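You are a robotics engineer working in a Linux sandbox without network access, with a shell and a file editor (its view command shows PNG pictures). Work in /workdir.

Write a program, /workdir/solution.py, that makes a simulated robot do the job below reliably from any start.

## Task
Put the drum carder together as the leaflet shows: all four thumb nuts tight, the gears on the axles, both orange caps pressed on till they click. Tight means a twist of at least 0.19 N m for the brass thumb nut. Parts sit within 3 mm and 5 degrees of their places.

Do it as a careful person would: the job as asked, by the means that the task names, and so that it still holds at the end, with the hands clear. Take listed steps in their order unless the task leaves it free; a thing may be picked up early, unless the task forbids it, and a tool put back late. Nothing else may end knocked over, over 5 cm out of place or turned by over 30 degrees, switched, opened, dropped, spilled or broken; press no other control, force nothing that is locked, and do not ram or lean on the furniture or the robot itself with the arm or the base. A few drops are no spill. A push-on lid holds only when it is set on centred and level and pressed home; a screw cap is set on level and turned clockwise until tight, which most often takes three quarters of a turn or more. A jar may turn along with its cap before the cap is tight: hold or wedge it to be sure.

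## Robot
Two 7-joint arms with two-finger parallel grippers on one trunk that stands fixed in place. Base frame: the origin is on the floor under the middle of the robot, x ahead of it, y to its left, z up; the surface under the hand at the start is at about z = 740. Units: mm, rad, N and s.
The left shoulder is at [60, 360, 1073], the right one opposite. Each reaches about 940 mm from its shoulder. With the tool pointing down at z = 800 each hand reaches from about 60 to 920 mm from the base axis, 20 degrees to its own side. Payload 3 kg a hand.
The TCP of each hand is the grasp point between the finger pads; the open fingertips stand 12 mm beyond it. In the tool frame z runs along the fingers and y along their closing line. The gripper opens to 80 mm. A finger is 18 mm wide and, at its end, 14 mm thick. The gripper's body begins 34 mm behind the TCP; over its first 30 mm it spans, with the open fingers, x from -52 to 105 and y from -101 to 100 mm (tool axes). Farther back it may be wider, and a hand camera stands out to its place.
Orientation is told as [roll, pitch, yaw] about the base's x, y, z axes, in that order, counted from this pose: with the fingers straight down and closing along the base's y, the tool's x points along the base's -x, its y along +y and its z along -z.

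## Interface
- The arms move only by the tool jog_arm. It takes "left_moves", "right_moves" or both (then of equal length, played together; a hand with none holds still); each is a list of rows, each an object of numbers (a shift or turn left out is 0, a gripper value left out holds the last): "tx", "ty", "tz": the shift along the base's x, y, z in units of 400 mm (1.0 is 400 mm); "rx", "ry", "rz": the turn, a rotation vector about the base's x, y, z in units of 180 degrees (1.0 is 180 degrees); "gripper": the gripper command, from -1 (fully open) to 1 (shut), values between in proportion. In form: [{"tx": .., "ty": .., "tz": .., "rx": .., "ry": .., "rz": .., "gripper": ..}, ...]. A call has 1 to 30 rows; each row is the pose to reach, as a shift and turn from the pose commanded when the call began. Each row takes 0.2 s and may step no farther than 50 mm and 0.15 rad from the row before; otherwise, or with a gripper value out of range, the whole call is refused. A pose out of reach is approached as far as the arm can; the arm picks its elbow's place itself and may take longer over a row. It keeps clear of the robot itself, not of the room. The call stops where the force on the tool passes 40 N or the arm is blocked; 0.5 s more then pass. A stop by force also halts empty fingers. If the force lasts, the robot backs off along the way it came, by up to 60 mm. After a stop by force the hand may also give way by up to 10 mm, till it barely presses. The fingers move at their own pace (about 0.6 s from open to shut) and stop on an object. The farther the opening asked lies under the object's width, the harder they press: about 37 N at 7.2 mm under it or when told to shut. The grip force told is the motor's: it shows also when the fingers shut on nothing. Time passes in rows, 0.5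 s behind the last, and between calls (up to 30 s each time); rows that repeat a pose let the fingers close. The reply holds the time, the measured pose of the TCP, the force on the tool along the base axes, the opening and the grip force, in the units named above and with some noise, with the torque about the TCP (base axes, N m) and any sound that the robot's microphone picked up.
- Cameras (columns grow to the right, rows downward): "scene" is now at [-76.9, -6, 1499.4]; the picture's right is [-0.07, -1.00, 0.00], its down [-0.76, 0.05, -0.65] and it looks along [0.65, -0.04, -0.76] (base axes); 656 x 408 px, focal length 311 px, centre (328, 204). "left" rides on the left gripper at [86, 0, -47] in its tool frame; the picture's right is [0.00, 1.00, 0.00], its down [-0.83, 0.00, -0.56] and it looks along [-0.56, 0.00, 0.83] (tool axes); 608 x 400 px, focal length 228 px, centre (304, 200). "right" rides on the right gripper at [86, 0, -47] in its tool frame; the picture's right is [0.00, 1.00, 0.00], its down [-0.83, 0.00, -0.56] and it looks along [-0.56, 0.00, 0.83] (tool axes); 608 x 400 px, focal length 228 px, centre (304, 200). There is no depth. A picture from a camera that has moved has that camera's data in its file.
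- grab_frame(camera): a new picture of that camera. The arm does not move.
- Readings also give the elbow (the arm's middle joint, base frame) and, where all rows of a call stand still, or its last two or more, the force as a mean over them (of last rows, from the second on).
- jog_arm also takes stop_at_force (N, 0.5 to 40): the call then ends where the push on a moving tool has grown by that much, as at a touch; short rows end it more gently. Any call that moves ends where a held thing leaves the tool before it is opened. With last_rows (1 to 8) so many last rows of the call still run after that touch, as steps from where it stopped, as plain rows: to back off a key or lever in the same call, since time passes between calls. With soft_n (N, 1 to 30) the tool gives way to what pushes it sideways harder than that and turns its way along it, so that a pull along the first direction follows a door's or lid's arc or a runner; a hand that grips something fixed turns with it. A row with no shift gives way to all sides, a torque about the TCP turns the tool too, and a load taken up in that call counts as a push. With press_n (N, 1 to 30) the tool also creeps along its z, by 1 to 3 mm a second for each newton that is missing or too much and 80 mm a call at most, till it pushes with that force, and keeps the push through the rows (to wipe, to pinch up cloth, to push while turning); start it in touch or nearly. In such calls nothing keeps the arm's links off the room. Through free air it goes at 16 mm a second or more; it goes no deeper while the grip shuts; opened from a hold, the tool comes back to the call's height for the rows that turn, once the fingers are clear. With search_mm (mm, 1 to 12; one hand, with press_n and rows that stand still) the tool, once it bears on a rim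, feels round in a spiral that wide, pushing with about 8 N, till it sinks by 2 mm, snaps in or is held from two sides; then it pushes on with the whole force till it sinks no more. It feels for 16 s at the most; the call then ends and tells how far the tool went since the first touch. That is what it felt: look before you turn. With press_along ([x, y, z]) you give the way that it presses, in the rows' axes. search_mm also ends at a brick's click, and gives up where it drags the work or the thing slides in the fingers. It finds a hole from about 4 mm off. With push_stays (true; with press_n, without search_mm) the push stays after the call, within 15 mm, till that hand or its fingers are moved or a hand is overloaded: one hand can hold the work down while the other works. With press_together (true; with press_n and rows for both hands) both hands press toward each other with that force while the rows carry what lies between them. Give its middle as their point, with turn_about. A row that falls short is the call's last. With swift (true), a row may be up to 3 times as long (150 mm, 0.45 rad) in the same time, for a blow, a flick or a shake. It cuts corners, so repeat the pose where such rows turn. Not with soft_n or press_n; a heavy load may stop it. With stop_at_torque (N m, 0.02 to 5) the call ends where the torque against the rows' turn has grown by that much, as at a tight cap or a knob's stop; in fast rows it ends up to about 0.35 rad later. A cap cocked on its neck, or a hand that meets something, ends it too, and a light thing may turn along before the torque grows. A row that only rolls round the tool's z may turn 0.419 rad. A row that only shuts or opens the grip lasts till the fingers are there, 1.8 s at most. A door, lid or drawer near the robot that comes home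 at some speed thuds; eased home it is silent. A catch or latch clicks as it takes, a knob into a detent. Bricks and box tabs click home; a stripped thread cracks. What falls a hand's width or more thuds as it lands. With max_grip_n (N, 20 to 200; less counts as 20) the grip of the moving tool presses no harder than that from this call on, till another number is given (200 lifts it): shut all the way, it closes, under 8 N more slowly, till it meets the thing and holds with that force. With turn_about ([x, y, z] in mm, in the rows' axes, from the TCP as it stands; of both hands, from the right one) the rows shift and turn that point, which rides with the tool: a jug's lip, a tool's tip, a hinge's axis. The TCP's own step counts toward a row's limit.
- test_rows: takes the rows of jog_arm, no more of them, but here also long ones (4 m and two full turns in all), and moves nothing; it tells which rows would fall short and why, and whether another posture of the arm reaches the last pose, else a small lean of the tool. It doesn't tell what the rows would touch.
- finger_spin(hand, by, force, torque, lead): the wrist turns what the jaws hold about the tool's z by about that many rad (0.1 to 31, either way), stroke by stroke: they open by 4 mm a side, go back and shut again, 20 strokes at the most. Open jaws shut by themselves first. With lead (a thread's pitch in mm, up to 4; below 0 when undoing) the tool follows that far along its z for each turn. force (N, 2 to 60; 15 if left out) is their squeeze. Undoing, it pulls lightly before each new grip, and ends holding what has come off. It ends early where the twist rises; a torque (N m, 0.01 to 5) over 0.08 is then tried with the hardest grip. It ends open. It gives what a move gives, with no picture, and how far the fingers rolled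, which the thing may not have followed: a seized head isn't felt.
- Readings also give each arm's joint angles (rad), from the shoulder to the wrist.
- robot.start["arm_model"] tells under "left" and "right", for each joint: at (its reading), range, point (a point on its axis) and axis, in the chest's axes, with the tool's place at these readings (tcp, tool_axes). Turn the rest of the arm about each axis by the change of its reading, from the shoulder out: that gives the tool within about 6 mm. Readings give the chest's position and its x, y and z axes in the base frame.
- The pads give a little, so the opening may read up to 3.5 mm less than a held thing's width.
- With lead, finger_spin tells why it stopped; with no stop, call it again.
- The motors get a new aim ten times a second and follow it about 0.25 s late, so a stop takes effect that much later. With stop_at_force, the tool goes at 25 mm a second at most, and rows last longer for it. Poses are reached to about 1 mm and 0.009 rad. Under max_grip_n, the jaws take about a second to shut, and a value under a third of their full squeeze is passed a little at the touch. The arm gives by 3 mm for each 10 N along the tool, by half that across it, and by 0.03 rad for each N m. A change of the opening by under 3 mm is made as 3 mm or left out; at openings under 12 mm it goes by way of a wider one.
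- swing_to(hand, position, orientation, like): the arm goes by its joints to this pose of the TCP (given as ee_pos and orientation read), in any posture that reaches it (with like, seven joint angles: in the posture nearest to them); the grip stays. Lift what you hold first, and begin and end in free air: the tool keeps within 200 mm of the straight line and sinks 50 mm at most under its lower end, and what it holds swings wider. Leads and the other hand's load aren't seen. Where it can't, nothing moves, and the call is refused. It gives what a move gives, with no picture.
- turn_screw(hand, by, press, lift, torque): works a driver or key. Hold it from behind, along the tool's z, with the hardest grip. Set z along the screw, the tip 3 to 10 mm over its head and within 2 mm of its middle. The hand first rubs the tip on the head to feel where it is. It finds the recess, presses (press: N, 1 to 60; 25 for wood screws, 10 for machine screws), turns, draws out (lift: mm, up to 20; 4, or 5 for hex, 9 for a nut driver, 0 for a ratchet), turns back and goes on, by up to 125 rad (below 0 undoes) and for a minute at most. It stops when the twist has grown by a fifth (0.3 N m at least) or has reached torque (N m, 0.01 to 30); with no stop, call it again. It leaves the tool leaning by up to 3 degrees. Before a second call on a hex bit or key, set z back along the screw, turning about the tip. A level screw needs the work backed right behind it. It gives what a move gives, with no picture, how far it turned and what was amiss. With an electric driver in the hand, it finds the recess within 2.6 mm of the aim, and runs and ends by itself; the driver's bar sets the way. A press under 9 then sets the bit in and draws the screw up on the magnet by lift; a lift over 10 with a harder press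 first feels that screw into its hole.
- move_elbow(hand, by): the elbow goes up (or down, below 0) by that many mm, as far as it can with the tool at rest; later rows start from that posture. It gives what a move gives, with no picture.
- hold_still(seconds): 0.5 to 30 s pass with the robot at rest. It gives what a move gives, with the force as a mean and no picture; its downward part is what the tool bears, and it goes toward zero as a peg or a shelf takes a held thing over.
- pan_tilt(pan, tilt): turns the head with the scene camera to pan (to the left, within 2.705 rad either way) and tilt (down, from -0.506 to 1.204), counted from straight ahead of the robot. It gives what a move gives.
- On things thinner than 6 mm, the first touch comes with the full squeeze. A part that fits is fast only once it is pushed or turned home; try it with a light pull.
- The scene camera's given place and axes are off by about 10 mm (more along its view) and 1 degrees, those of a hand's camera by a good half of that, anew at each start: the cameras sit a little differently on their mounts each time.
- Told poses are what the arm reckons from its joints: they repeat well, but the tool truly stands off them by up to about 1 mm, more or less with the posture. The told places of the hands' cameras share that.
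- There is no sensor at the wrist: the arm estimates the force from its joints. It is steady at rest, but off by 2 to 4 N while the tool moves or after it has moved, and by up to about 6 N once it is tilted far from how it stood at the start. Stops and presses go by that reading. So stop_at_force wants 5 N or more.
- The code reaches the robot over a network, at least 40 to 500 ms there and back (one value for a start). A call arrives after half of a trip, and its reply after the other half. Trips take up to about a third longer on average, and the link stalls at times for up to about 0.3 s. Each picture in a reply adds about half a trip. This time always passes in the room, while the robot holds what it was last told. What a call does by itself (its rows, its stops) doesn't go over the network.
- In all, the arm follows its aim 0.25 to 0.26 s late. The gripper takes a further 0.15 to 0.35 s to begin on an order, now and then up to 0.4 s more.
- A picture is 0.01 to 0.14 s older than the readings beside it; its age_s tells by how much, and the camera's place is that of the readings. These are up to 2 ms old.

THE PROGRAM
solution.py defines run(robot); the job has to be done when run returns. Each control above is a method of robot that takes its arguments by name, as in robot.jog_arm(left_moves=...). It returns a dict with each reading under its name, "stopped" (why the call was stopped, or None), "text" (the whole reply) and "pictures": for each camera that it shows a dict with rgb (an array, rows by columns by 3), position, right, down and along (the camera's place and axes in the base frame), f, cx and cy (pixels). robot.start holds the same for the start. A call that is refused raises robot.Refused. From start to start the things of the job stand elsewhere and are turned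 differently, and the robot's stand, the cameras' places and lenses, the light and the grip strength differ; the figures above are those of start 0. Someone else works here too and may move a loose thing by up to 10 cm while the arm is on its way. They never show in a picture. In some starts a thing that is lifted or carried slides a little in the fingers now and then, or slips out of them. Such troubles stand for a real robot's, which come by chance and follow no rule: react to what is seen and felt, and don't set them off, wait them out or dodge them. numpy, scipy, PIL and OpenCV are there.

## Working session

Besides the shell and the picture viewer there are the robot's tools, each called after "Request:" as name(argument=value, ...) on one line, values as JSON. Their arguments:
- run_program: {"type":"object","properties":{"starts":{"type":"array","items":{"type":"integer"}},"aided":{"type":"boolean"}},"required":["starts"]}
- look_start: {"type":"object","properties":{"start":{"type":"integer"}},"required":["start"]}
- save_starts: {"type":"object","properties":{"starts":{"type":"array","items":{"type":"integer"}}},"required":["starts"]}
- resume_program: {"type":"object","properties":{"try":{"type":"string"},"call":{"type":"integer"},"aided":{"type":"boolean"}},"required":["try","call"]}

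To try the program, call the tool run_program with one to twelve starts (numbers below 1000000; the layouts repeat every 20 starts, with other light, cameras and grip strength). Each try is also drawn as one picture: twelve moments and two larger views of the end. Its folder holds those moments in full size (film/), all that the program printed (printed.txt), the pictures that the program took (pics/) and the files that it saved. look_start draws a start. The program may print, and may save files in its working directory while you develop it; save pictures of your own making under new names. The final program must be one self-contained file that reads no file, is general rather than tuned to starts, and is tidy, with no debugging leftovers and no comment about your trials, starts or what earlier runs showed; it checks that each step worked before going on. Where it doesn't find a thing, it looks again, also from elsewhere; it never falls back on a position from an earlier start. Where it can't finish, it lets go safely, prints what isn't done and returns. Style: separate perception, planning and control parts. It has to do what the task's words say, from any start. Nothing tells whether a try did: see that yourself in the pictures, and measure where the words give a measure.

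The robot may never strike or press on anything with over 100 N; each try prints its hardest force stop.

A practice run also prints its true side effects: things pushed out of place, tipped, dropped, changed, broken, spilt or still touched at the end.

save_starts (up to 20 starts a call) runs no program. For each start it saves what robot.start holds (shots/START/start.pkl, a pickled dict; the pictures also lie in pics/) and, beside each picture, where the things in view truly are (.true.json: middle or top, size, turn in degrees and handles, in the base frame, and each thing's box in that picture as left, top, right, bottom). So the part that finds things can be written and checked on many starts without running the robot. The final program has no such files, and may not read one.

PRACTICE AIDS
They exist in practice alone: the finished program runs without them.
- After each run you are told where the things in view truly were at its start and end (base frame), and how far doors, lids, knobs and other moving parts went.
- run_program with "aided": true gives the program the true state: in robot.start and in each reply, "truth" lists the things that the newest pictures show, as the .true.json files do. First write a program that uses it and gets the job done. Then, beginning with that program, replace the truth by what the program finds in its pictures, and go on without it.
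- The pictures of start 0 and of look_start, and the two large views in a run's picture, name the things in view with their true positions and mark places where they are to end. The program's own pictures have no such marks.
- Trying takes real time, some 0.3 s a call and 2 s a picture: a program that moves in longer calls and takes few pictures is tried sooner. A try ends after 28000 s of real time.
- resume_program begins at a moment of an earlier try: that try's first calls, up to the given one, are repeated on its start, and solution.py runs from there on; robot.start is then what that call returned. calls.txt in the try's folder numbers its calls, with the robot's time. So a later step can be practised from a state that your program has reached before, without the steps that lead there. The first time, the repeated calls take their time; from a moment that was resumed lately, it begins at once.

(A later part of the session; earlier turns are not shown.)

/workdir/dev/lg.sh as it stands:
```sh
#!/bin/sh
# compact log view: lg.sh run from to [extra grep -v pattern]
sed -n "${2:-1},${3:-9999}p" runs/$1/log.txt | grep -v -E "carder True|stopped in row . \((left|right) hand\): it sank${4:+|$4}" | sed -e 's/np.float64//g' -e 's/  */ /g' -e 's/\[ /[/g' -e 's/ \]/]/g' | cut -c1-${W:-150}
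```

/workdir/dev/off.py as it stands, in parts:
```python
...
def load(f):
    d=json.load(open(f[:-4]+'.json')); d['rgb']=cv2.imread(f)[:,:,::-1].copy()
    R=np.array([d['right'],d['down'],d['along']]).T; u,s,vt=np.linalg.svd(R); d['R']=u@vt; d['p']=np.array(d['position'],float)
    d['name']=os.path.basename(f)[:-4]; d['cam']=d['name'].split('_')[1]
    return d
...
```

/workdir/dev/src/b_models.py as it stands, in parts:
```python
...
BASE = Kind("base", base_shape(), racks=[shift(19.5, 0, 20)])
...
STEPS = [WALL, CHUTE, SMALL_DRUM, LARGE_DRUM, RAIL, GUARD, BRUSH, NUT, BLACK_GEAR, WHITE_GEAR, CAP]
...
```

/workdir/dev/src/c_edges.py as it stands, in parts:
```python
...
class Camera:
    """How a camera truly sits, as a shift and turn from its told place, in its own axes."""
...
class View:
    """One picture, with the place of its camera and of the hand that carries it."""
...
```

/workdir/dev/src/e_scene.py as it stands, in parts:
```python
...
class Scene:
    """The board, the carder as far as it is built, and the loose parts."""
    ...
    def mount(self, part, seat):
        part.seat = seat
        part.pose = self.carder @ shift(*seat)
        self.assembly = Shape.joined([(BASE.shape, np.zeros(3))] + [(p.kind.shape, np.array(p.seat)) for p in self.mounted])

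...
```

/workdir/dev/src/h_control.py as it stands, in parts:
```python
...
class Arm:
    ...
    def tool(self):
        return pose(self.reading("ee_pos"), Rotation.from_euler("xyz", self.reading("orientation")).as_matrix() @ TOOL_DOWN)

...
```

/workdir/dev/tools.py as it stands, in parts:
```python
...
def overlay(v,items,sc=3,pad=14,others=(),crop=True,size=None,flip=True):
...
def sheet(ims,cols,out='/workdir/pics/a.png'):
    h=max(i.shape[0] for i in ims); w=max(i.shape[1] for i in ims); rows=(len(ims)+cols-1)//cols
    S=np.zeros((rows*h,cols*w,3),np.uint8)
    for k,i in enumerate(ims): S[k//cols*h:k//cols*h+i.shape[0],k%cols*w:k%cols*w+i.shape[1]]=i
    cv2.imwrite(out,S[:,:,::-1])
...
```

```bash
cd /workdir; dev/lg.sh 027_start202 1 36 ; ls runs/027_start202 runs/027_start202/pics | head -30; cat dev/tools.py
```

```text
 22.7 #17 calibrate True [0.9 2.5 8.8] [-0.5 0. -0.1] cpu 3
 47.5 #34 calibrate True [1.7 -0.2 7.] [-0.5 -0.5 -0.3] cpu 3
 47.5 #34 search feed chute True cpu 19
 47.5 #34 search thumb nut True cpu 12
 47.5 #34 stock True cpu 35 [601.4 -74.5 747.6 0.1 -0.1 -108.] []
 47.5 #34 == side wall
 47.5 #34 PLAN side wall left pick [-267 -8 58] y90 l[-5 0] o30 | put [0 -34 55] y-0 l[0 5] short 0.0 bs None seat 
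 81.3 #38 follow [0.4 -0.4 -1.2 0.2 0.2 -0.1] r0.75 v 17
 82.8 #40 follow [-0.1 0.2 -0.3 -0. 0.1 0.] r0.74 v 18
 87.5 #42 grip 14.1 err [0.1 0.4 0.1 0.1 0.1 -0.1]
 87.5 #43 in hand [-0.4 1.3 -0.2] s0.85 54 1 v 19
 90.1 #45 stopped: stopped in row 3 (left hand): the held thing left the tool; the commanded pose is now the measured one
 90.1 #45 !! SETBACK in move : the side wall slipped out of the fingers
 90.1 #45 == side wall
 90.1 #45 FIND AGAIN side wall [676.9 181.2 865.3]
 100.8 #53 search side wall False cpu 5
 153.2 #88 search side wall False cpu 19
 153.2 #88 !! SETBACK in find_again : a side wall is not found
 153.2 #88 == side wall
 153.2 #88 FIND AGAIN side wall [676.9 181.2 865.3]
 183.5 #96 search side wall False cpu 6
 236.6 #131 search side wall False cpu 16
 236.6 #131 !! SETBACK in find_again : a side wall is not found
 236.6 #131 == side wall
 236.6 #131 FIND AGAIN side wall [676.9 181.2 865.3]
 264.3 #139 search side wall False cpu 6
 308.2 #167 off by [10.3 7.1] left [2.86, -1.01, -1.61, 1.87, -1.04, 1.54, -0.17] [540.38, 1.11, -0.61]
 313.4 #168 swing_to None [-0.09, -0.19, -0.03] [430.1, -89.4, 989.9] 79.9
 322.0 #175 search side wall False cpu 17
 322.0 #175 !! SETBACK in find_again : a side wall is not found
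 322.0 #175 == side wall
 322.0 #175 FIND AGAIN side wall [676.9 181.2 865.3]
 351.0 #183 search side wall False cpu 6
runs/027_start202:
calls.txt
film
film.png
log.txt
pics
printed.txt
solution.py
views.pkl

runs/027_start202/pics:
000_left.json
000_left.png
000_right.json
000_right.png
000_scene.json
000_scene.png
003_right.json
003_right.png
006_right.json
006_right.png
008_right.json
008_right.png
010_right.json
010_right.png
013_right.json
013_right.png
015_right.json
015_right.png
018_right.json
import glob,json,pickle,os,sys
SRC=sorted(glob.glob('/workdir/dev/src/*.py'))
exec(compile(''.join(open(f).read() for f in SRC),'all','exec'),globals())
np.set_printoptions(precision=2,suppress=True,linewidth=170)
CAM0=pose((86,0,-47),nearest_rotation(np.array([[0,1,0],[-.8271,0,-.562],[-.562,0,.8271]]).T))
def old_views(run,herun='runs/005_start0'):
    he=pickle.load(open(herun+'/he.pkl','rb')); cams={}
    for c in ('left','right'): cams[c]=Camera(); cams[c].error=he[c,6]
    V={}
    for f in sorted(glob.glob(run+'/pics/*.png')):
        n,c=os.path.basename(f)[:-4].split('_')
        if c=='scene' or n=='000': continue
        d=json.load(open(f[:-4]+'.json')); d['rgb']=cv2.imread(f)[:,:,::-1].copy()
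        v=View(d,cams[c]); v.name=f'{n}{c[0]}'; V[int(n)]=v
    return V
def overlay(v,items,sc=3,pad=14,others=(),crop=True,size=None,flip=True):
    pts=[]
    for shape,T in items:
        rows=shape.edges(apply(inverse(T),v.eye)); P=apply(T,rows[:,:3]); k=v.shows(P+0.6*rows[:,6:9]@T[:3,:3].T,list(others)+[i for i in items if i[1] is not T]); pts.append(v.project(P[k])[0])
    a=np.vstack(pts) if pts else np.zeros((0,2))
    lo,hi=(np.maximum(a.min(0)-pad,0).astype(int),np.minimum(a.max(0)+pad,v.size).astype(int)) if crop and len(a) else (np.zeros(2,int),v.size)
    im=v.rgb[lo[1]:hi[1],lo[0]:hi[0]]
    if size: sc=min(size[0]/im.shape[1],size[1]/im.shape[0])
    im=cv2.resize(im,None,fx=sc,fy=sc,interpolation=cv2.INTER_CUBIC); im=(255*(im/255.)**0.8).astype(np.uint8)
    for k,p in enumerate(pts):
        for q in (p-lo+.5)*sc-.5: cv2.circle(im,tuple(np.round(q*8).astype(int)),int(8*min(1.2,0.4*sc)),[(0,255,255),(255,0,255),(255,255,0),(0,255,0)][k%4],-1,cv2.LINE_AA,3)
    if flip: im=im[::-1,::-1].copy()
    cv2.putText(im,str(getattr(v,'name','')),(3,12),0,.45,(255,255,0),1)
    return im
def sheet(ims,cols,out='/workdir/pics/a.png'):
    h=max(i.shape[0] for i in ims); w=max(i.shape[1] for i in ims); rows=(len(ims)+cols-1)//cols
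    S=np.zeros((rows*h,cols*w,3),np.uint8)
    for k,i in enumerate(ims): S[k//cols*h:k//cols*h+i.shape[0],k%cols*w:k%cols*w+i.shape[1]]=i
    cv2.imwrite(out,S[:,:,::-1])
def show(T):
    return f"{np.round(T[:3,3],2)} zyx {np.round(Rotation.from_matrix(T[:3,:3]).as_euler('ZYX',degrees=True),2)}"
def fit_dims(make,D,items,others=()):
    """items: list of (T, views). Gauss-Newton over poses and dimensions."""
    D=dict(D); keys=list(D); Ts=[T for T,_ in items]
    for it,reach in enumerate((4,3,2,2,2,2)):
        sh=make(D); J=[];r=[];w=[]
        for n,(_,views) in enumerate(items):
            T=Ts[n]=fit_edges(sh,Ts[n],views,others,reaches=(reach,)).pose
            for v in views:
                s=EdgeSearch(v,sh,T,others,reach)
                if not len(s.local): continue
                away,wt,ch=s.misfit(T,max(.7,reach*.35)); eye=apply(inverse(T),v.eye); Jd=np.zeros((len(away),len(keys)))
                from scipy.spatial import cKDTree
                for k,key in enumerate(keys):
                    e=make({**D,key:D[key]+0.01}).edges(eye)[:,:3]; d,i=cKDTree(e).query(s.local); dl=np.where((d<0.03)[:,None],e[i]-s.local,0)/0.01
                    Jd[:,k]=((dl@T[:3,:3].T)*ch[:,:3]).sum(1)
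                Jp=np.zeros((len(away),6*len(items))); Jp[:,6*n:6*n+6]=ch
                J.append(np.hstack([Jd,Jp])); r.append(away); w.append(wt)
        J=np.vstack(J);r=np.concatenate(r);w=np.concatenate(w)
        H=(J*w[:,None]).T@J+np.diag(np.r_[np.ones(len(keys))*.5,np.tile([.01,.01,.01,100,100,100],len(items))]); x=np.linalg.solve(H,(J*w[:,None]).T@r)
        for k,key in enumerate(keys): D[key]+=x[k]
        Ts=[twisted(T,x[len(keys)+6*n:][:6]) for n,T in enumerate(Ts)]
    sd=np.sqrt(np.diag(np.linalg.inv(H)))
    print('  '.join(f'{k}={D[k]:.2f}({sd[i]:.2f})' for i,k in enumerate(keys)),'score %.2f'%(w.mean()/.8))
    return D,Ts
K0=pose((640,-160,0))@turn(EZ,-108)
def exp_views(run):
    V=[]
    for f in sorted(glob.glob(run+'/v*.pkl')):
        d=pickle.load(open(f,'rb')); c=Camera(); c.error=d['err']; v=View(d['p'],c,d['tool'],d['width']); v.name=f"{len(V)}{d['hand'][0]}"; V.append(v)
    return V
def survey(s,cal=True):
    run=glob.glob(f'/workdir/runs/022_start{s}')[0]; cams={c:Camera() for c in ('left','right')}; V=[]
    for f in sorted(glob.glob(run+'/pics/*.png')):
        n,c=os.path.basename(f)[:-4].split('_')
        if c=='scene' or n=='000': continue
        d=json.load(open(f[:-4]+'.json')); d['rgb']=cv2.imread(f)[:,:,::-1].copy()
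        v=View(d,cams[c]); v.name=f'{s}:{len(V)}{c[0]}'; v.side=c; V.append(v)
    if cal:
        p=run+'/he2.pkl'
        if not os.path.exists(p):
            for c in cams: calibrate(cams[c],[v for v in V if v.side==c])
            pickle.dump({c:cams[c].error for c in cams},open(p,'wb'))
        for c,e in pickle.load(open(p,'rb')).items(): cams[c].error=e
    return V
import re
def truths(s):
    blk=open('/workdir/truths.txt').read().split('== ')[1+s%20].splitlines()[1:]; out=[]
    for l in blk:
        m=re.match(r'\s*(.*?) \[(.*?)\] \[(.*?)\] (\S+) (\S+)',l)
        if m: out.append((m[1],np.array(eval(m[2])),float(m[4]),float(m[5])))
    return out
def kit(s):
    w=[p for n,p,_,_ in truths(s) if 'white' in n][0]; return shift(*np.round((w-[440,-131,799])/50)*50)@K0
STARTS=[102,104,105,106,108,109,110,113,116,117]
def tw(A,B):
    t=twist_between(A,B); return np.r_[t[:3],np.degrees(t[3:])]
def kk(u,v,z,yaw=0): return shift(u,v,z)@turn(EZ,yaw)
SH=dict(base=base_shape(),wall0=wall_shape(),wall1=wall_shape(),rail0=rail_shape(),rail1=rail_shape(),guard=cross_bar_shape('red',Box((7,28),(-25,25),(-5,0),'red')),brush=cross_bar_shape('wood',Box((-14,-7),(-23,23),(-4,3),'black')),
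  large=drum_shape(40.1,'red'),small=drum_shape(14.1,'blue'),white=gear_shape(44.8,'white'),black=gear_shape(23.6,'black',crank_solids()),cap0=cap_shape(),cap1=cap_shape())
PK=dict(base=kk(-17.3,0,767.5),wall0=kk(-303.4,-8,781,90),wall1=kk(-257.4,-8,781,90),rail0=kk(-212.3,-8,761,90),rail1=kk(-172.2,-8,761,90),guard=kk(-222,-199,759),brush=kk(-154.2,-199,759),
  large=kk(194.7,36,797),small=kk(224.3,-148.2,777),white=kk(34.3,-198.5,799.3),black=kk(134.1,-198.8,799.2),cap0=kk(-250.8,-124.8,755.3),cap1=kk(-200.9,-125,755.3))
def reaches_of(s):
    st=pickle.load(open(f'/workdir/shots/{s%20}/start.pkl','rb')); chest=pose(st["chest position"], nearest_rotation(np.array(st["chest axes"]).T))
    return {c:Reach(st['arm_model'][c],chest) for c in ('left','right')}
def true_scene(s):
    sc=Scene(); K=kit(s); sc.board=K@shift(-36.5,-.5,747); sc.base.pose=sc.board@BASE.racks[0]
    for kind in STEPS:
        ps=[p for p in sc.parts if p.kind is kind]
        for p,r in zip(ps,kind.racks): p.pose=sc.board@r
        if not kind.racks:
            for p,(n,c,y,t) in zip(ps,[t for t in truths(s) if kind.name in t[0]]):
                if kind is CHUTE and t>30: R=turn(EZ,y)@turn(EY,t)
                else: R=turn(K[:3,0],t)@turn(EZ,y)
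                p.pose=shift(*c)@R@shift(*-kind.shape.centre)
    return sc
def tdesc(T,F):
    l,y=lean_and_yaw(inverse(F)@T); return f"{np.round((inverse(F)@T)[:3,3]).astype(int)} y{y:.0f} l{np.degrees(l[:2]).round().astype(int)}"
```

```bash
cd /workdir; cat dev/src/c_edges.py dev/src/e_finding.py
```

```text
# =====================================================================================
# Perception: cameras
# =====================================================================================

CAMERA_MOUNT = shift(86, 0, -47) @ turn(EZ, 90) @ turn(EX, -34.2)
PALM_FACE = Shape([Box((-21, 21), (-101, 101), (-36, -34))], grain=300.0)


def slipped(error):
    return twisted(np.eye(4), error)


class Camera:
    """How a camera truly sits, as a shift and turn from its told place, in its own axes."""

    def __init__(self):
        self.error = np.zeros(6)

    @property
    def error(self):
        return self._error

    @error.setter
    def error(self, error):
        self._error, self.slip = error, slipped(error)


class View:
    """One picture, with the place of its camera and of the hand that carries it."""

    def __init__(self, picture, camera, width=80.0):
        self.rgb = np.asarray(picture["rgb"], np.uint8)
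        self.told = pose(picture["position"], nearest_rotation(
            np.column_stack([picture["right"], picture["down"], picture["along"]])))
        self.f, self.centre = float(picture["f"]), np.array([picture["cx"], picture["cy"]]) - 0.5
        self.size = np.array(self.rgb.shape[1::-1])
        self.camera, self.tool, self.width = camera, self.told @ inverse(CAMERA_MOUNT), width
        self.carried, self.cache = [], {}

    def from_hand(self):
        """The same picture with the tool frame for its base frame."""
        view = copy.copy(self)
        view.told, view.tool, view.carried = CAMERA_MOUNT, np.eye(4), []
        return view

    def frame(self, error=None):
        return self.told @ (self.camera.slip if error is None else slipped(error))

    @property
    def eye(self):
        return self.frame()[:3, 3]

    def project(self, points):
        """Pixels and depths of points in the base frame."""
        T = self.frame()
        local = (np.asarray(points, float) - T[:3, 3]) @ T[:3, :3]
        depth = local[..., 2]
        return self.centre + self.f * local[..., :2] / np.maximum(depth, 1.0)[..., None], depth

    def rays(self, pixels, error=None):
        flat = (np.asarray(pixels, float) - self.centre) / self.f
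        return unit(np.concatenate([flat, np.ones_like(flat[..., :1])], -1) @ self.frame(error)[:3, :3].T)

    def at_height(self, pixels, z):
        rays = self.rays(pixels)
        return self.eye + rays * ((z - self.eye[2]) / np.minimum(rays[..., 2], -1e-3))[..., None]

    def contains(self, pixels, depth, margin=3):
        return (depth > 20) & ((pixels >= margin) & (pixels < self.size - 1 - margin)).all(-1)

    def remembered(self, name, make):
        if name not in self.cache:
            self.cache[name] = make()
        return self.cache[name]

    @property
    def tones(self):
        """Brightness and two colour differences, lightly smoothed, for finding edges."""
        def make():
            root = np.sqrt(self.rgb.astype(np.float32) + 12)
            r, g, b = cv2.split(root * (10 / np.median(root)))
            return cv2.merge([cv2.GaussianBlur((r + g + b) / 3, (0, 0), 0.5),
                              cv2.GaussianBlur(r - g, (0, 0), 0.7), cv2.GaussianBlur((r + g) / 2 - b, (0, 0), 0.7) * 0.7])
        return self.remembered("tones", make)

    def covered(self, things):
        """True where the picture shows one of the things, given as pairs of shape and pose."""
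        mask = np.zeros(self.rgb.shape[:2], np.uint8)
        for shape, T in things:
            for solid in shape.solids:
                pixels, depth = self.project(apply(T, solid.hull(300.0)))
                if depth.max() > 0 and np.abs(pixels).max() < 1e5:
                    cv2.fillConvexPoly(mask, cv2.convexHull(np.round(pixels).astype(np.int32)), 1)
        return cv2.dilate(mask, np.ones((7, 7), np.uint8)) > 0

    @property
    def own_hand(self):
        """True where the picture shows the fingers or the gripper's body."""
        hand = [finger_shape(round(self.width)), PALM_FACE]
        return self.remembered("hand", lambda: self.covered([] if self.tool is None else [(s, self.tool) for s in hand]))

    def shows(self, points, others=()):
        """Which points lie in the picture, hidden neither by the hand nor by the others."""
        pixels, depth = self.project(points)
        shown = self.contains(pixels, depth)
        columns, rows = np.round(pixels[shown]).astype(int).T
        shown[shown] = ~self.own_hand[rows, columns]
        eye = self.eye
        for shape, T in others:
            if shown.any():
                back = inverse(T)
                shown[shown] = ~shape.blocks(apply(back, points[shown]), apply(back, eye))
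        return shown


def sample(image, pixels):
    flat = pixels.reshape(-1, 2).astype(np.float32)
    padded = np.resize(flat, (-(-len(flat) // 256) * 256, 2)).reshape(-1, 256, 2)
    values = cv2.remap(image, padded[..., 0], padded[..., 1], cv2.INTER_LINEAR, borderMode=cv2.BORDER_REPLICATE)
    return values.reshape((-1,) + image.shape[2:])[:len(flat)].reshape(pixels.shape[:-1] + image.shape[2:])


# =====================================================================================
# Perception: fitting a shape to the edges in the pictures
# =====================================================================================

class EdgeSearch:
    """The picture's edges that lie near a shape's edges, searched across each of them."""
    PEAKS, STRIDE, FAINT = 4, 0.5, 0.14

    def __init__(self, view, shape, T, others, reach):
        rows = shape.edges(apply(inverse(T), view.eye))
        points = apply(T, rows[:, :3])
        lifted = points + 0.6 * rows[:, 6:9] @ T[:3, :3].T
        pixels, _ = view.project(points)
        along = view.project(points + 0.5 * rows[:, 3:6] @ T[:3, :3].T)[0] - pixels
        others = list(others) + [load for load in view.carried if load[0] is not shape]
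        keep = view.shows(lifted, others) & (np.linalg.norm(along, axis=1) > 0.08)
        self.view, self.local, self.pixels = view, rows[keep, :3], pixels[keep]
        if not keep.any():
            return
        along = unit(along[keep])
        self.across = np.column_stack([-along[:, 1], along[:, 0]])
        steps = np.arange(-reach - 1.5, reach + 1.6, self.STRIDE)
        grid = (self.pixels[:, None, None] + steps[:, None, None] * self.across[:, None, None]
                + np.array([-1.6, -0.8, 0, 0.8, 1.6])[:, None] * along[:, None, None])
        profile = sample(view.tones, grid).mean(2)
        slope = np.linalg.norm(profile[:, 3:] - profile[:, :-3], axis=2) / (3 * self.STRIDE)
        left, middle, right = slope[:, :-2], slope[:, 1:-1], slope[:, 2:]
        places = (steps[2:-3] + self.STRIDE / 2
                  + self.STRIDE * np.clip(0.5 * (right - left) / np.maximum(2 * middle - left - right, 1e-6), -1, 1))
        height = np.where((middle >= left) & (middle > right), middle, 0)
        best = np.argsort(-height, 1)[:, :self.PEAKS]
        height = np.take_along_axis(height, best, 1)
        self.places = np.take_along_axis(places, best, 1)
        self.strength = height ** 2 / (height ** 2 + self.FAINT ** 2) * np.sqrt(height / (height[:, :1] + 1e-6))

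    def misfit(self, T, blur, local=None):
        """Distance of each sample to its likely edge, its weight, and its derivative by a twist of T."""
        points = apply(T, self.local if local is None else local)
        pixels, depth = self.view.project(points)
        away = self.places - ((pixels - self.pixels) * self.across).sum(1)[:, None]
        belief = self.strength * np.exp(-0.5 * (away / blur) ** 2)
        total = belief.sum(1)
        flat = (pixels - self.view.centre) / self.view.f
        push = np.column_stack([self.across, -(self.across * flat).sum(1)]) * (self.view.f / depth)[:, None]
        push = push @ self.view.frame()[:3, :3].T
        return ((belief * away).sum(1) / (total + 1e-9), total / (total + 0.25),
                np.hstack([push, np.cross(points - T[:3, 3], push)]))


@dataclass
class Fit:
    pose: np.ndarray
    score: float
    count: int
    spread: np.ndarray


def fit_edges(shape, start, views, others=(), slack=(5, 5, 5, 5, 5, 5), reaches=(5, 3, 2), expected=None, axes=np.eye(3)):
    """The pose near start at which the shape's edges match the pictures best.

    slack is how far the pose may lie from the expected one (mm and degrees along the base axes).
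    The score is the share of the edges that were found, between 0 and 1."""
    axes = np.kron(np.eye(2), axes)
    stiffness = axes @ np.diag(1 / (np.array(slack, float) * np.r_[1, 1, 1, np.radians([1, 1, 1])]) ** 2) @ axes.T
    expected = start if expected is None else expected
    T, searches, normal = start, [], stiffness
    for reach in reaches:
        searches = [s for s in (EdgeSearch(v, shape, T, others, reach) for v in views) if len(s.local)]
        if not searches:
            return Fit(start, 0.0, 0, np.array(slack, float))
        for blur in np.geomspace(0.6 * reach, max(0.3 * reach, 0.7), 5):
            away, weight, change = (np.concatenate(x) for x in zip(*(s.misfit(T, blur) for s in searches)))
            weighted = change * weight[:, None]
            normal = weighted.T @ change + stiffness
            T = twisted(T, np.linalg.solve(normal, weighted.T @ away + stiffness @ twist_between(T, expected)))
    weight = np.concatenate([s.misfit(T, 0.7)[1] for s in searches])
    doubt = np.sqrt(np.diag(axes.T @ np.linalg.inv(normal) @ axes))
    return Fit(T, float(weight.mean() / 0.8), len(weight), np.r_[doubt[:3], np.degrees(doubt[3:])])


# =====================================================================================
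# Perception: finding a thing anywhere on the table by its colours and edges
# =====================================================================================

# Middle and spread of log(red / green), log(green / blue) and log(brightness / the picture's median).
COLOURS = {
    "red": ((0.85, 0.14, -0.4), (0.33, 0.15, 0.8)), "green": ((-0.45, 0.29, -0.6), (0.22, 0.15, 0.7)),
    "blue": ((-0.12, -0.37, -0.5), (0.15, 0.2, 0.7)), "brass": ((0.23, 0.95, -0.2), (0.12, 0.27, 0.9)),
    "orange": ((0.52, 0.75, -0.1), (0.12, 0.27, 0.7)), "walnut": ((0.3, 0.38, -0.9), (0.13, 0.17, 0.45)),
    "wood": ((0.19, 0.32, 0.05), (0.1, 0.12, 0.5)), "black": ((0.05, 0.1, -1.2), (0.15, 0.2, 0.55)),
    "white": ((0.04, 0.13, 0.15), (0.09, 0.12, 0.5)), "steel": ((0.0, 0.04, 0.1), (0.08, 0.1, 0.7))}


def likeness(view, colour):
    """How well each pixel matches a colour, between 0 and 1."""
    def tints():
        r, g, b = cv2.split(cv2.GaussianBlur(view.rgb.astype(np.float32), (0, 0), 1.0) + 8)
        return np.log(cv2.merge([r / g, g / b, (r + g + b) / np.median(r + g + b)]))
    middle, width = np.array(COLOURS[colour], np.float32)
    return 1 / (1 + (((view.remembered("tints", tints) - middle) / width) ** 2).sum(-1) ** 2 / 5)


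def edge_field(view):
    """The direction of the edges near each pixel, as the cosine and sine of its double angle."""
    dx, dy = (cv2.Sobel(view.tones, -1, *order, scale=1 / 8) for order in ((1, 0), (0, 1)))
    field = cv2.merge([(dy * dy - dx * dx).sum(-1), -2 * (dx * dy).sum(-1)])
    field /= np.linalg.norm(field, axis=-1, keepdims=True) + 2 * EdgeSearch.FAINT ** 2
    return 2 * cv2.GaussianBlur(field, (0, 0), 1.8)


def coloured_points(shape, step):
    """Points on the shape's outer faces, with their normals and the names of their colours."""
    points, normals, names = [], [], []
    for solid in shape.solids:
        if solid.colour:
            p, n = solid.surface(step)
            outer = np.min([s.distance(p + 0.6 * n) for s in shape.solids], 0) > 0
            points, normals, names = points + [p[outer]], normals + [n[outer]], names + [solid.colour] * outer.sum()
    return np.vstack(points), np.vstack(normals), np.array(names)


def colour_match(shape, T, views, others=()):
    """How well the pictures show the shape's colours at this pose, each colour counting alike."""
    points, normals, names = coloured_points(shape, shape.radius / 8)
    points, normals = apply(T, points + 0.6 * normals), normals @ T[:3, :3].T
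    matches = {}
    for view in views:
        seen = (unit(view.eye - points) * normals).sum(1) > 0.3
        seen[seen] = view.shows(points[seen], list(others) + [(shape, T)] + [c for c in view.carried if c[0] is not shape])
        for name in set(names[seen]):
            pixels = view.project(points[seen & (names == name)])[0]
            matches.setdefault(name, []).extend(sample(view.remembered(name, lambda: likeness(view, name)), pixels))
    return float(np.mean([np.mean(m) for m in matches.values()])) if matches else 0.0


def thinned(count, most):
    return np.random.default_rng(0).permutation(count)[:most]


class Volume:
    """What the pictures say of each cell in a block of space: its colours and the edges through it."""
    CELL = 4.0
    PAIRS = np.triu_indices(3)

    def __init__(self, views, low, high, colours, known=()):
        self.low = np.array(low, float)
        axes = [np.arange(a, b + self.CELL, self.CELL, np.float32) for a, b in zip(low, high)]
        cells = np.stack(np.meshgrid(*axes, indexing="ij"), -1)
        self.size, cells = np.array(cells.shape[:3]), cells.reshape(-1, 3)
        sums, seen = np.zeros((6 + len(colours), len(cells)), np.float32), np.full(len(cells), 0.7, np.float32)
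        for view in views:
            pixels, depth = view.project(cells)
            inside = np.flatnonzero(view.contains(pixels, depth) & (depth < 520))
            columns, rows = np.round(pixels[inside]).astype(int).T
            inside = inside[~(view.own_hand | view.covered(list(known) + view.carried))[rows, columns]]
            if len(inside):
                pixels = pixels[inside]
                sums[:6, inside] += self.edge_forms(view, pixels)
                for k, name in enumerate(colours):
                    sums[6 + k, inside] += sample(view.remembered(name, lambda: likeness(view, name)), pixels)
                seen[inside] += 1
        layers = np.ascontiguousarray((sums / seen).reshape(-1, *self.size).transpose(3, 0, 1, 2))
        self.edges, self.colours = layers[:, :6], {name: layers[:, 6 + k] for k, name in enumerate(colours)}

    def edge_forms(self, view, pixels):
        """Quadratic forms that tell how well an edge along a direction in space fits the picture."""
        cosine, sine = sample(view.remembered("field", lambda: edge_field(view)), pixels).T
        x, y = ((pixels - view.centre) / view.f).astype(np.float32).T
        right, down, along = view.frame()[:3, :3].T.astype(np.float32)[..., None]
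        a, b = (right - x * along) / np.sqrt(1 + x * x), (down - y * along) / np.sqrt(1 + y * y)
        i, j = self.PAIRS
        return cosine * (a[i] * a[j] - b[i] * b[j]) + sine * (a[i] * b[j] + b[i] * a[j])

    def window(self, layers, point, margin):
        x, y, z = np.round((point - [0, 0, self.low[2]]) / self.CELL).astype(int)
        return layers[np.clip(z, 0, self.size[2] - 1), ..., margin + x:self.size[0] - margin + x,
                      margin + y:self.size[1] - margin + y]

    def matches(self, shape, rest, most):
        """The likeliest poses of a shape that lies like rest, at any place and heading: (score, pose)."""
        eyes = [apply(inverse(rest), rest[:3, 3] + [x, y, 400]) for x, y in ((0, 0), (250, 0), (-250, 0), (0, 250), (0, -250))]
        edges = np.vstack([shape.edges(eye) for eye in eyes])
        edges = edges[thinned(len(edges), 50)]
        points, normals, names = coloured_points(shape, shape.radius / 12)
        upper = np.flatnonzero(normals @ rest[2, :3] > -0.1)
        chosen = np.concatenate([upper[names[upper] == name][thinned((names[upper] == name).sum(), 30 // len(set(names)))]
                                 for name in sorted(set(names))])
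        reach = np.linalg.norm(apply(rest, np.vstack([edges[:, :3], points[chosen]]))[:, :2], axis=1).max()
        margin, (i, j) = int(reach / self.CELL) + 1, self.PAIRS
        poses = [turn(EZ, yaw) @ rest for yaw in np.degrees(spread(2 * np.pi, 1.5 * self.CELL / reach))]
        scores = np.zeros((len(poses), *(self.size[:2] - 2 * margin)), np.float32)
        for score, T in zip(scores, poses):
            for point, t in zip(apply(T, edges[:, :3]), edges[:, 3:6] @ T[:3, :3].T):
                form = (t[i] * t[j] * np.where(i == j, 1, 2) * 2 / len(edges)).astype(np.float32)
                score += np.einsum("k,kxy->xy", form, self.window(self.edges, point, margin))
            for point, name in zip(apply(T, points[chosen]), names[chosen]):
                score += self.window(self.colours[name], point, margin) / len(chosen)
        peaks = np.argwhere(scores == maximum_filter(scores, (5, 5, 5), mode="wrap"))
        peaks = peaks[np.argsort(-scores[tuple(peaks.T)])[:most]]
        return [(scores[k, x, y], moved(poses[k], np.r_[self.low[:2] + self.CELL * (margin + np.array([x, y])), 0]))
                for k, x, y in peaks]
```

```bash
cd /workdir; cat >> dev/tools.py <<'EOF'
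def run_views(run):
    """Views of a pipeline run, with .scene() to rebuild the believed scene."""
    run='/workdir/runs/'+run; V=[]; f=open(run+'/views.pkl','rb')
    while True:
        try: d=pickle.load(f)
        except EOFError: break
        V.append(d)
    class Lazy:
        data=V
        def __len__(s): return len(V)
        @functools.lru_cache(None)
        def view(s,k):
            d=V[k]; p=f"{run}/pics/{d['call']:03d}_{d['side']}"
            j=json.load(open(p+'.json')); j['rgb']=cv2.imread(p+'.png')[:,:,::-1].copy()
            c=Camera(); c.error=next((e['err'] for e in V[k:] if e['side']==d['side'] and np.abs(e['err']).sum()>0),d['err'])
            v=View(j,c,d['width']); v.name=f"{k}{d['side'][0]}"
            if d['load']: v.carried=[(KINDS[d['load'][0]].shape, v.tool@d['load'][1])]
            return v
        def __getitem__(s,k): return [s.view(i) for i in range(len(V))[k]] if isinstance(k,slice) else s.view(k)
        def scene(s,k):
            d=V[k]['scene']; sc=Scene(); sc.board,sc.base.pose=d['board'],d['base']
            for p,(T,seat,last) in zip(sc.parts,d['parts']):
                p.pose,p.last_seen=T,last
                if seat: sc.mount(p,seat)
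            return sc
    return Lazy()
KINDS={k.name:k for k in STEPS+[BASE]}
def plain(v,sc=1):
    im=(255*(v.rgb/255.)**0.8).astype(np.uint8)[::-1,::-1].copy(); im=cv2.resize(im,None,fx=sc,fy=sc,interpolation=cv2.INTER_CUBIC); cv2.putText(im,str(v.name),(3,12),0,.45,(255,255,0),1); return im
EOF
cd dev; cat > t.py <<'EOF'
from tools import *
V=run_views('027_start202')
sheet([plain(V[k]) for k in (19,20,21,22,23,24)],3)
EOF
python3 t.py
```

```text
Traceback (most recent call last):
  File "/workdir/dev/t.py", line 3, in <module>
    sheet([plain(V[k]) for k in (19,20,21,22,23,24)],3)
                 ~^^^
  File "/workdir/dev/tools.py", line 132, in __getitem__
    def __getitem__(s,k): return [s.view(i) for i in range(len(V))[k]] if isinstance(k,slice) else s.view(k)
                                                                                                   ~~~~~~^^^
  File "/workdir/dev/tools.py", line 127, in view
    j=json.load(open(p+'.json')); j['rgb']=cv2.imread(p+'.png')[:,:,::-1].copy()
                ~~~~^^^^^^^^^^^
FileNotFoundError: [Errno 2] No such file or directory: '/workdir/runs/027_start202/pics/043_left.json'
```

View /workdir/pics/a.png

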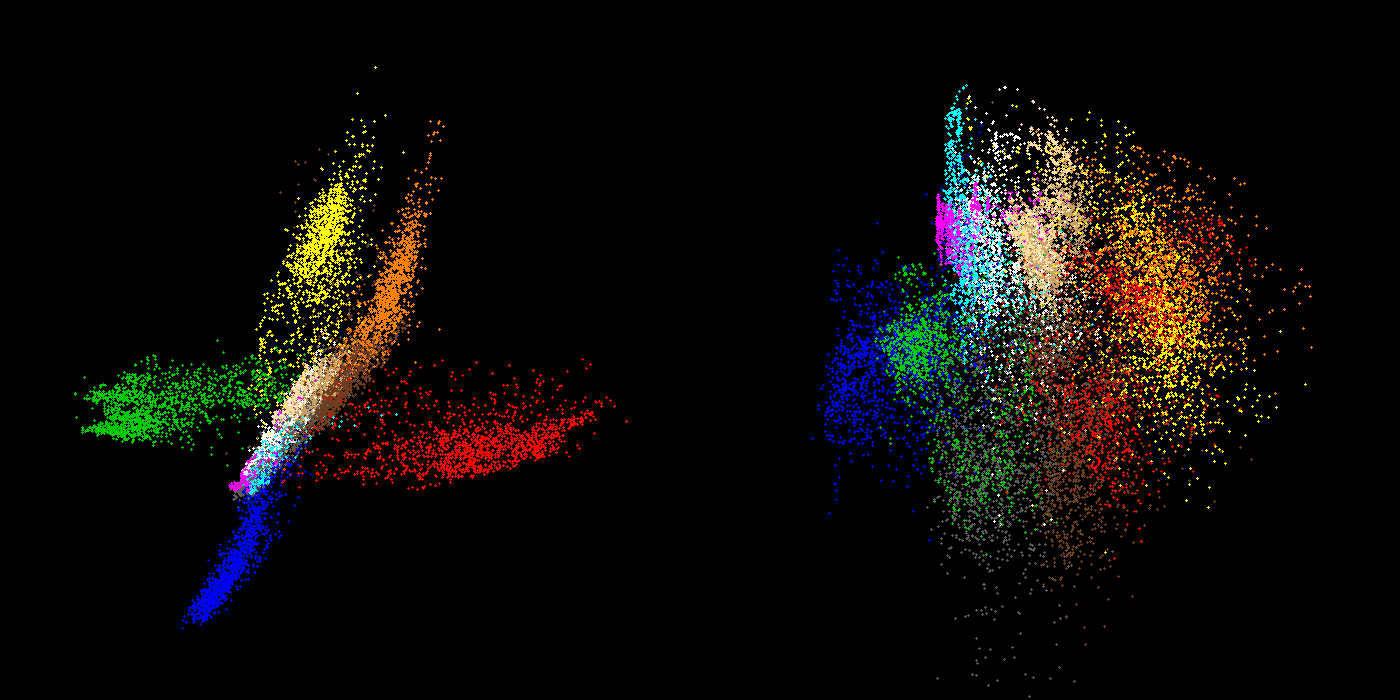

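```bash
cd /workdir; ls runs/027_start202/pics | grep png | tr '\n' ' '; python3 - <<'EOF'
import pickle
f=open('runs/027_start202/views.pkl','rb'); o=[]
try:
    while 1: o.append(pickle.load(f)['call'])
except EOFError: pass
print(o)
EOF
ls runs/027_start200/pics | grep png | wc -l; ls runs/027_start200/pics | grep png | tail -5; du -sh runs; df -h /workdir | tail -1
```

```text
000_left.png 000_right.png 000_scene.png 003_right.png 006_right.png 008_right.png 010_right.png 013_right.png 015_right.png 018_right.png 020_right.png 024_left.png 026_left.png 029_left.png 031_left.png 034_left.png 036_left.png 039_left.png 041_left.png 044_left.png 046_left.png 048_left.png 052_left.png 057_left.png 059_left.png 061_left.png 064_left.png 069_right.png 072_right.png 074_right.png 076_right.png 079_right.png 081_right.png 083_right.png 086_right.png 089_left.png 091_left.png 094_left.png 096_left.png 098_left.png 101_left.png 103_left.png 105_left.png 108_left.png 110_left.png 112_left.png 114_left.png 119_right.png 121_right.png 123_right.png 126_right.png 128_right.png 130_right.png 132_right.png 135_right.png 138_left.png 140_left.png 142_left.png 145_left.png 147_left.png 149_left.png 151_left.png 153_left.png 156_left.png 158_left.png 160_left.png 162_left.png 167_right.png 169_right.png 171_right.png 173_right.png 176_right.png 178_right.png 180_right.png 182_right.png 185_left.png 187_left.png 190_left.png 192_left.png 195_left.png 197_left.png 199_left.png 202_left.png 205_left.png 207_left.png 209_left.png 211_left.png 216_right.png 218_right.png 220_right.png 222_right.png 224_right.png 226_right.png 228_right.png 230_right.png 234_left.png 236_left.png 238_left.png 240_left.png 242_left.png 244_left.png 246_left.png 248_left.png 251_left.png 254_left.png 256_left.png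 258_left.png 262_right.png 264_right.png 266_right.png 269_right.png 271_right.png 273_right.png 275_right.png 277_right.png 280_left.png 282_left.png 284_left.png 286_left.png 289_left.png 291_left.png 293_left.png 295_left.png 298_left.png 300_left.png 302_left.png 305_left.png 311_left.png 313_left.png 315_left.png 326_left.png 329_left.png 331_left.png [3, 5, 7, 9, 11, 13, 15, 17, 20, 22, 24, 26, 28, 30, 32, 34, 36, 38, 40, 43, 47, 49, 51, 53, 57, 59, 61, 63, 65, 67, 69, 71, 74, 76, 78, 80, 82, 84, 86, 88, 90, 92, 94, 96, 100, 102, 104, 106, 108, 110, 112, 114, 117, 119, 121, 123, 125, 127, 129, 131, 133, 135, 137, 139, 143, 145, 147, 149, 151, 153, 155, 157, 160, 162, 164, 166, 169, 171, 173, 175, 177, 179, 181, 183, 187, 189, 191, 193, 195, 197, 199, 201, 204, 206, 208, 210, 212, 214, 216, 218, 220, 222, 224, 226, 230, 232, 234, 236, 238, 240, 242, 244, 247, 249, 251, 253, 255, 257, 259, 261, 263, 265, 267, 270, 276, 278, 280, 290, 292, 294]
260
880_left.png
882_left.png
884_left.png
886_left.png
888_left.png
898M	runs
/dev/vda        252G  2.4G   79G   3% /
```

```bash
cd /workdir/dev; python3 - <<'EOF'
s=open('tools.py').read()
s=s.replace("""            d=V[k]; p=f"{run}/pics/{d['call']:03d}_{d['side']}"
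""","""            d=V[k]; p=PICS[k][:-4]
""").replace("""    class Lazy:""","""    PICS=sorted([p for p in glob.glob(run+'/pics/*.png') if not os.path.basename(p).startswith('000')],key=lambda p:int(os.path.basename(p).split('_')[0]))
    PICS=PICS[len(PICS)-len(V):]
    class Lazy:""")
open('tools.py','w').write(s)
EOF
python3 t.py
```

```text
(no output)
```

View /workdir/pics/a.png

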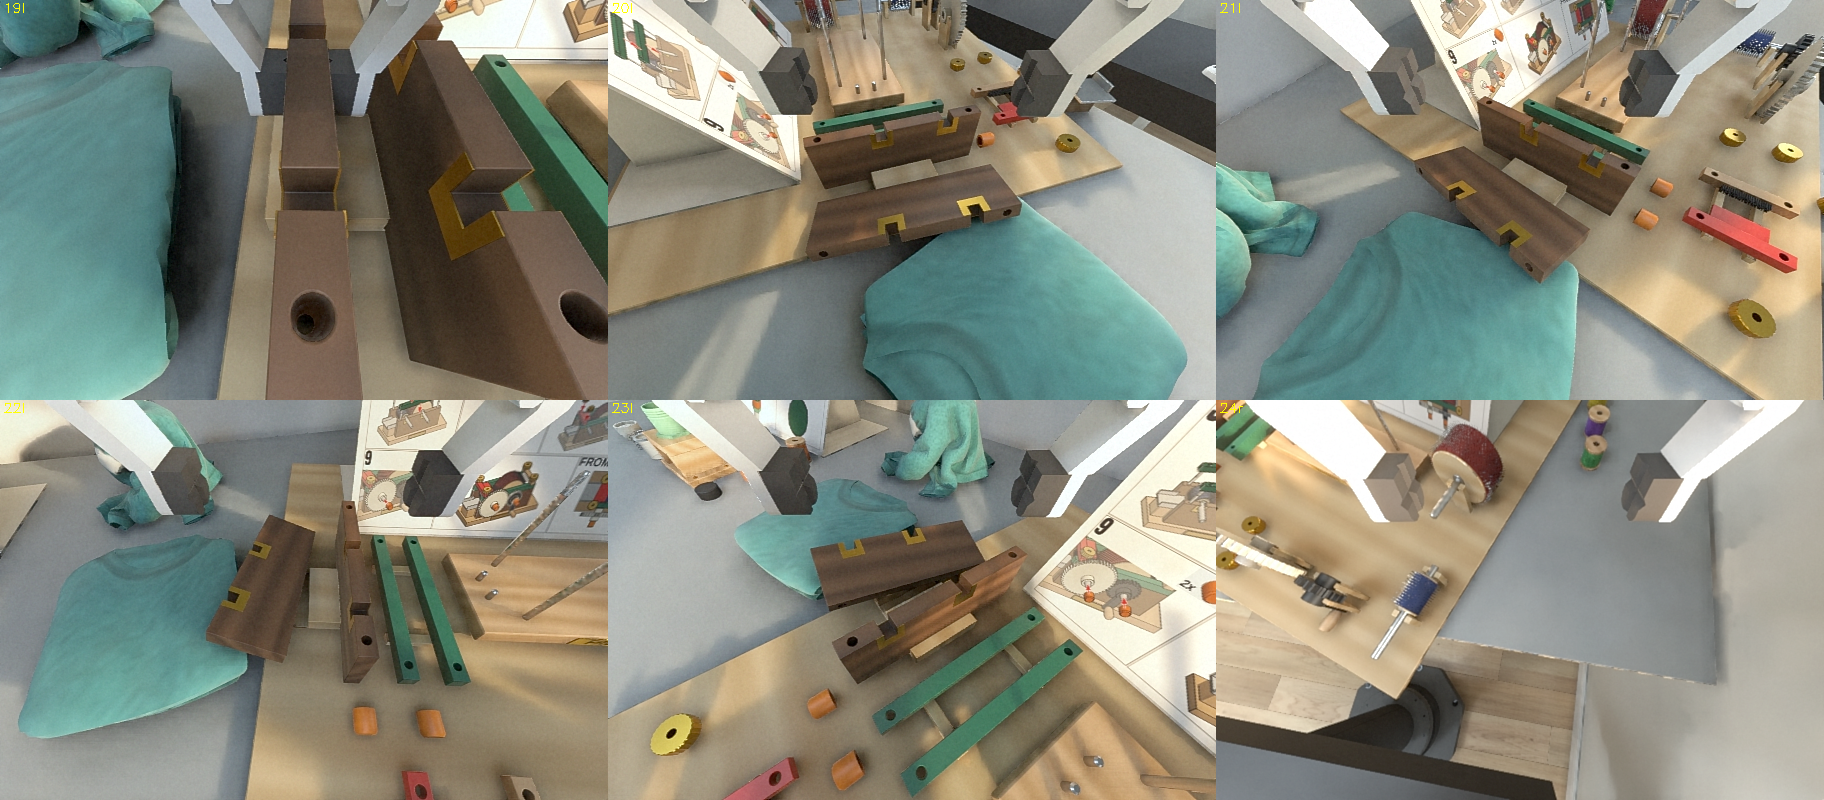

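```bash
cd /workdir; for r in 200 203; do grep -A12 -B9 -E "CAUGHT" runs/027_start$r/log.txt | awk '/PLAN|carder|CAUGHT|felt|in hand|trace/' | sed -e 's/  */ /g' -e 's/\[ /[/g' | awk -v r=$r '(r==200 && $1>650 && $1<1540) || (r==203 && $1>660 && $1<1200)' | cut -c1-90; echo; done | head -90
```

```text
 656.1 #451 in hand [-0.1 -0. -1. ] s0.94 90 1 v 140
 656.1 #451 carder True [-0.2 -0.5 0.4 -0.1] s0.75 v 140 
 657.9 #453 in hand [-0.2 0.1 -1.1] s0.94 135 1 v 141
 657.9 #453 carder True [0. -0.1 -0.1 -0. ] s0.75 v 141 
 662.9 #457 CAUGHT [-0.1 -0.1 9.4 -0.1 0.3 -0.2] F [1. 0. -1.4]
 667.0 #458 felt [1.7 -0.7 -0.5 0. 0. -0.1] F [-0.6 -0.5 0.6]
 673.7 #466 carder True [0.1 0.2 0. 0.1] s0.78 v 144 
 673.7 #466 trace 2 r0.89 [-76.6 -33.6 99.4 -0.2 -1.7 -50. ] v 144
 689.5 #475 carder True [2.3 0.1 1. 0.1] s0.73 v 147 
 892.5 #509 in hand [3.2 -0.4 2.3] s0.90 40 1 v 157
 904.5 #516 in hand [0.1 -0.1 -0.2] s0.90 80 1 v 159
 904.5 #516 carder True [-0.3 -0.7 -0.4 -0.1] s0.78 v 159 
 906.2 #518 in hand [-0.1 0. -0.3] s0.91 120 1 v 160
 906.2 #518 carder True [-0. 0. -0. 0.] s0.78 v 160 
 910.9 #522 CAUGHT [0. 0.3 8.6 0. 0.2 0.1] F [0.4 -0.1 -0.6]
 915.1 #523 felt [1.9 -1.3 -0.7 0.3 0.4 0.1] F [0.2 1.3 -0.2]
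 921.6 #531 carder True [-0.1 -0.2 -0.2 -0.1] s0.78 v 163 
 921.6 #531 trace 2 r0.85 [75.9 34.3 99.1 -0.2 -3.1 -89.9] v 163
 928.7 #537 carder True [-0.4 0.3 -0.4 -0. ] s0.82 v 166 
 1241.3 #646 in hand [2.7 -0.7 1.1] s0.92 42 1 v 195
 1250.8 #652 in hand [1.2 -0.7 -0.3] s0.93 82 1 v 197
 1250.8 #652 carder True [-0.5 -0.1 -0.4 -0.2] s0.76 v 197 
 1252.4 #654 in hand [1. -0.6 -0.3] s0.93 123 1 v 198
 1252.4 #654 carder True [0. 0.1 0. 0.1] s0.78 v 198 
 1257.3 #658 CAUGHT [-0.2 0.3 8.1 -0. -0.1 -0.2] F [0.1 -0.9 -2.3]
 1262.1 #659 felt [1.6 -1. -1.4 0.2 0.2 -0.2] F [1.9 0.2 0.4]
 1268.5 #667 carder True [0. 0.2 0.2 -0.1] s0.79 v 201 
 1268.5 #667 trace 2 r0.90 [-76.9 34.1 99.6 -0.3 -1.4 -30.2] v 201
 1277.4 #673 carder True [0.2 0.7 0.1 0.2] s0.73 v 204 
 1509.7 #730 in hand [2.9 -0. 1.1] s0.95 44 1 v 223
 1517.0 #736 in hand [-0. 0. -0.1] s0.91 88 1 v 225
 1517.0 #736 carder True [-1.1 -0.2 -0.5 0.2] s0.76 v 225 
 1518.9 #738 in hand [0.1 -0. -0.1] s0.90 132 1 v 226
 1518.9 #738 carder True [0.1 0.2 0.1 0. ] s0.76 v 226 
 1523.6 #742 CAUGHT [0.1 -0. 9.3 -0.1 -0.1 0.1] F [0.1 -1.2 -0.9]
 1528.3 #743 felt [-0. -2.2 -0.2 -0.1 -0.2 0.1] F [0.7 -2.5 0.3]
 1535.0 #751 carder True [0.2 -0.2 -0.2 -0.2] s0.80 v 229 
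 1535.0 #751 trace 2 r0.92 [76.2 -33.9 99.6 -1.1 1.1 120. ] v 229

 662.3 #435 in hand [1.3 -0.8 3.2] s0.91 82 1 v 139
 662.3 #435 carder True [0.8 -1.3 -0.5 0.2] s0.81 v 139 
 664.2 #437 in hand [0.1 -0. 0.1] s0.91 123 1 v 140
 664.2 #437 carder True [0.1 -0. 0. 0. ] s0.80 v 140 
 669.3 #441 CAUGHT [-0. -0. 10. -0.2 -0.7 -0.1] F [0.1 -1.1 0.7]
 674.4 #442 felt [2.4 1.2 0.7 0.3 0.3 -0.1] F [-0.6 -1.2 2.4]
 681.3 #450 carder True [0.1 -0.1 -0.4 0. ] s0.83 v 143 
 681.3 #450 trace 2 r0.89 [77.1 -34.2 99.4 -0.5 -0.3 -110. ] v 143
 694.8 #458 carder True [-0.6 1.3 0.9 -0. ] s0.80 v 146 
 906.8 #492 in hand [2.5 -0.9 1.4] s0.94 42 1 v 156
 916.4 #499 in hand [-1.9 1.2 -3.2] s0.84 84 1 v 158
 916.4 #499 carder True [0.9 -0.9 -0.5 0.1] s0.82 v 158 
 918.3 #501 in hand [0.3 -0.2 -0.5] s0.84 126 1 v 159
 918.3 #501 carder True [0. 0.2 -0.2 -0. ] s0.82 v 159 
 923.8 #505 CAUGHT [-0.3 -0.3 7.5 -0.2 0.9 -0.2] F [-0.6 -0.1 0.1]
 927.5 #506 felt [-1.7 -0.2 -2.4 -0.3 1.1 -0.2] F [-0.2 -0.2 1.6]
 934.8 #514 carder True [0.1 -0. -0.3 0. ] s0.84 v 162 
 934.8 #514 trace 2 r0.88 [76.4 33.6 99.3 -2.4 -1.6 -170.1] v 162
 947.2 #522 carder True [-0.8 1.2 1.1 -0.1] s0.79 v 165 
 1170.1 #545 in hand [1.2 0.3 -1.8] s0.87 41 1 v 172
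 1178.3 #552 in hand [2. -1.3 3.4] s0.93 80 1 v 174
 1178.3 #552 carder True [-0.3 -0.3 0. -0.2] s0.75 v 174 
 1180.1 #554 in hand [0.1 -0.1 0.1] s0.94 120 1 v 175
 1180.1 #554 carder True [-0. -0.1 0.1 -0. ] s0.75 v 175 
 1185.3 #558 CAUGHT [0.1 0.4 10.2 -0. 0.2 -0. ] F [0. -0.9 -2.1]
 1190.6 #559 felt [1.9 -2.5 -0.1 -0.2 -0. 0. ] F [0.8 -1.6 1.5]
 1197.8 #567 carder True [-0. -0.1 0.4 0. ] s0.78 v 178 
 1197.8 #567 trace 2 r0.91 [-75.2 -35.2 99.3 0.7 1. 110. ] v 178
```

```bash
cd /workdir/dev; cat > t.py <<'EOF'
from tools import *
V=run_views('027_start200')
ims=[]
for k in (139,140,141,142,143,144):
    v=V[k]; sc=V.scene(k)
    items=[(sc.assembly,sc.carder)]+v.carried
    ims.append(overlay(v,items,crop=False,sc=1.0))
sheet(ims,3)
EOF
python3 t.py
```

```text
(no output)
```

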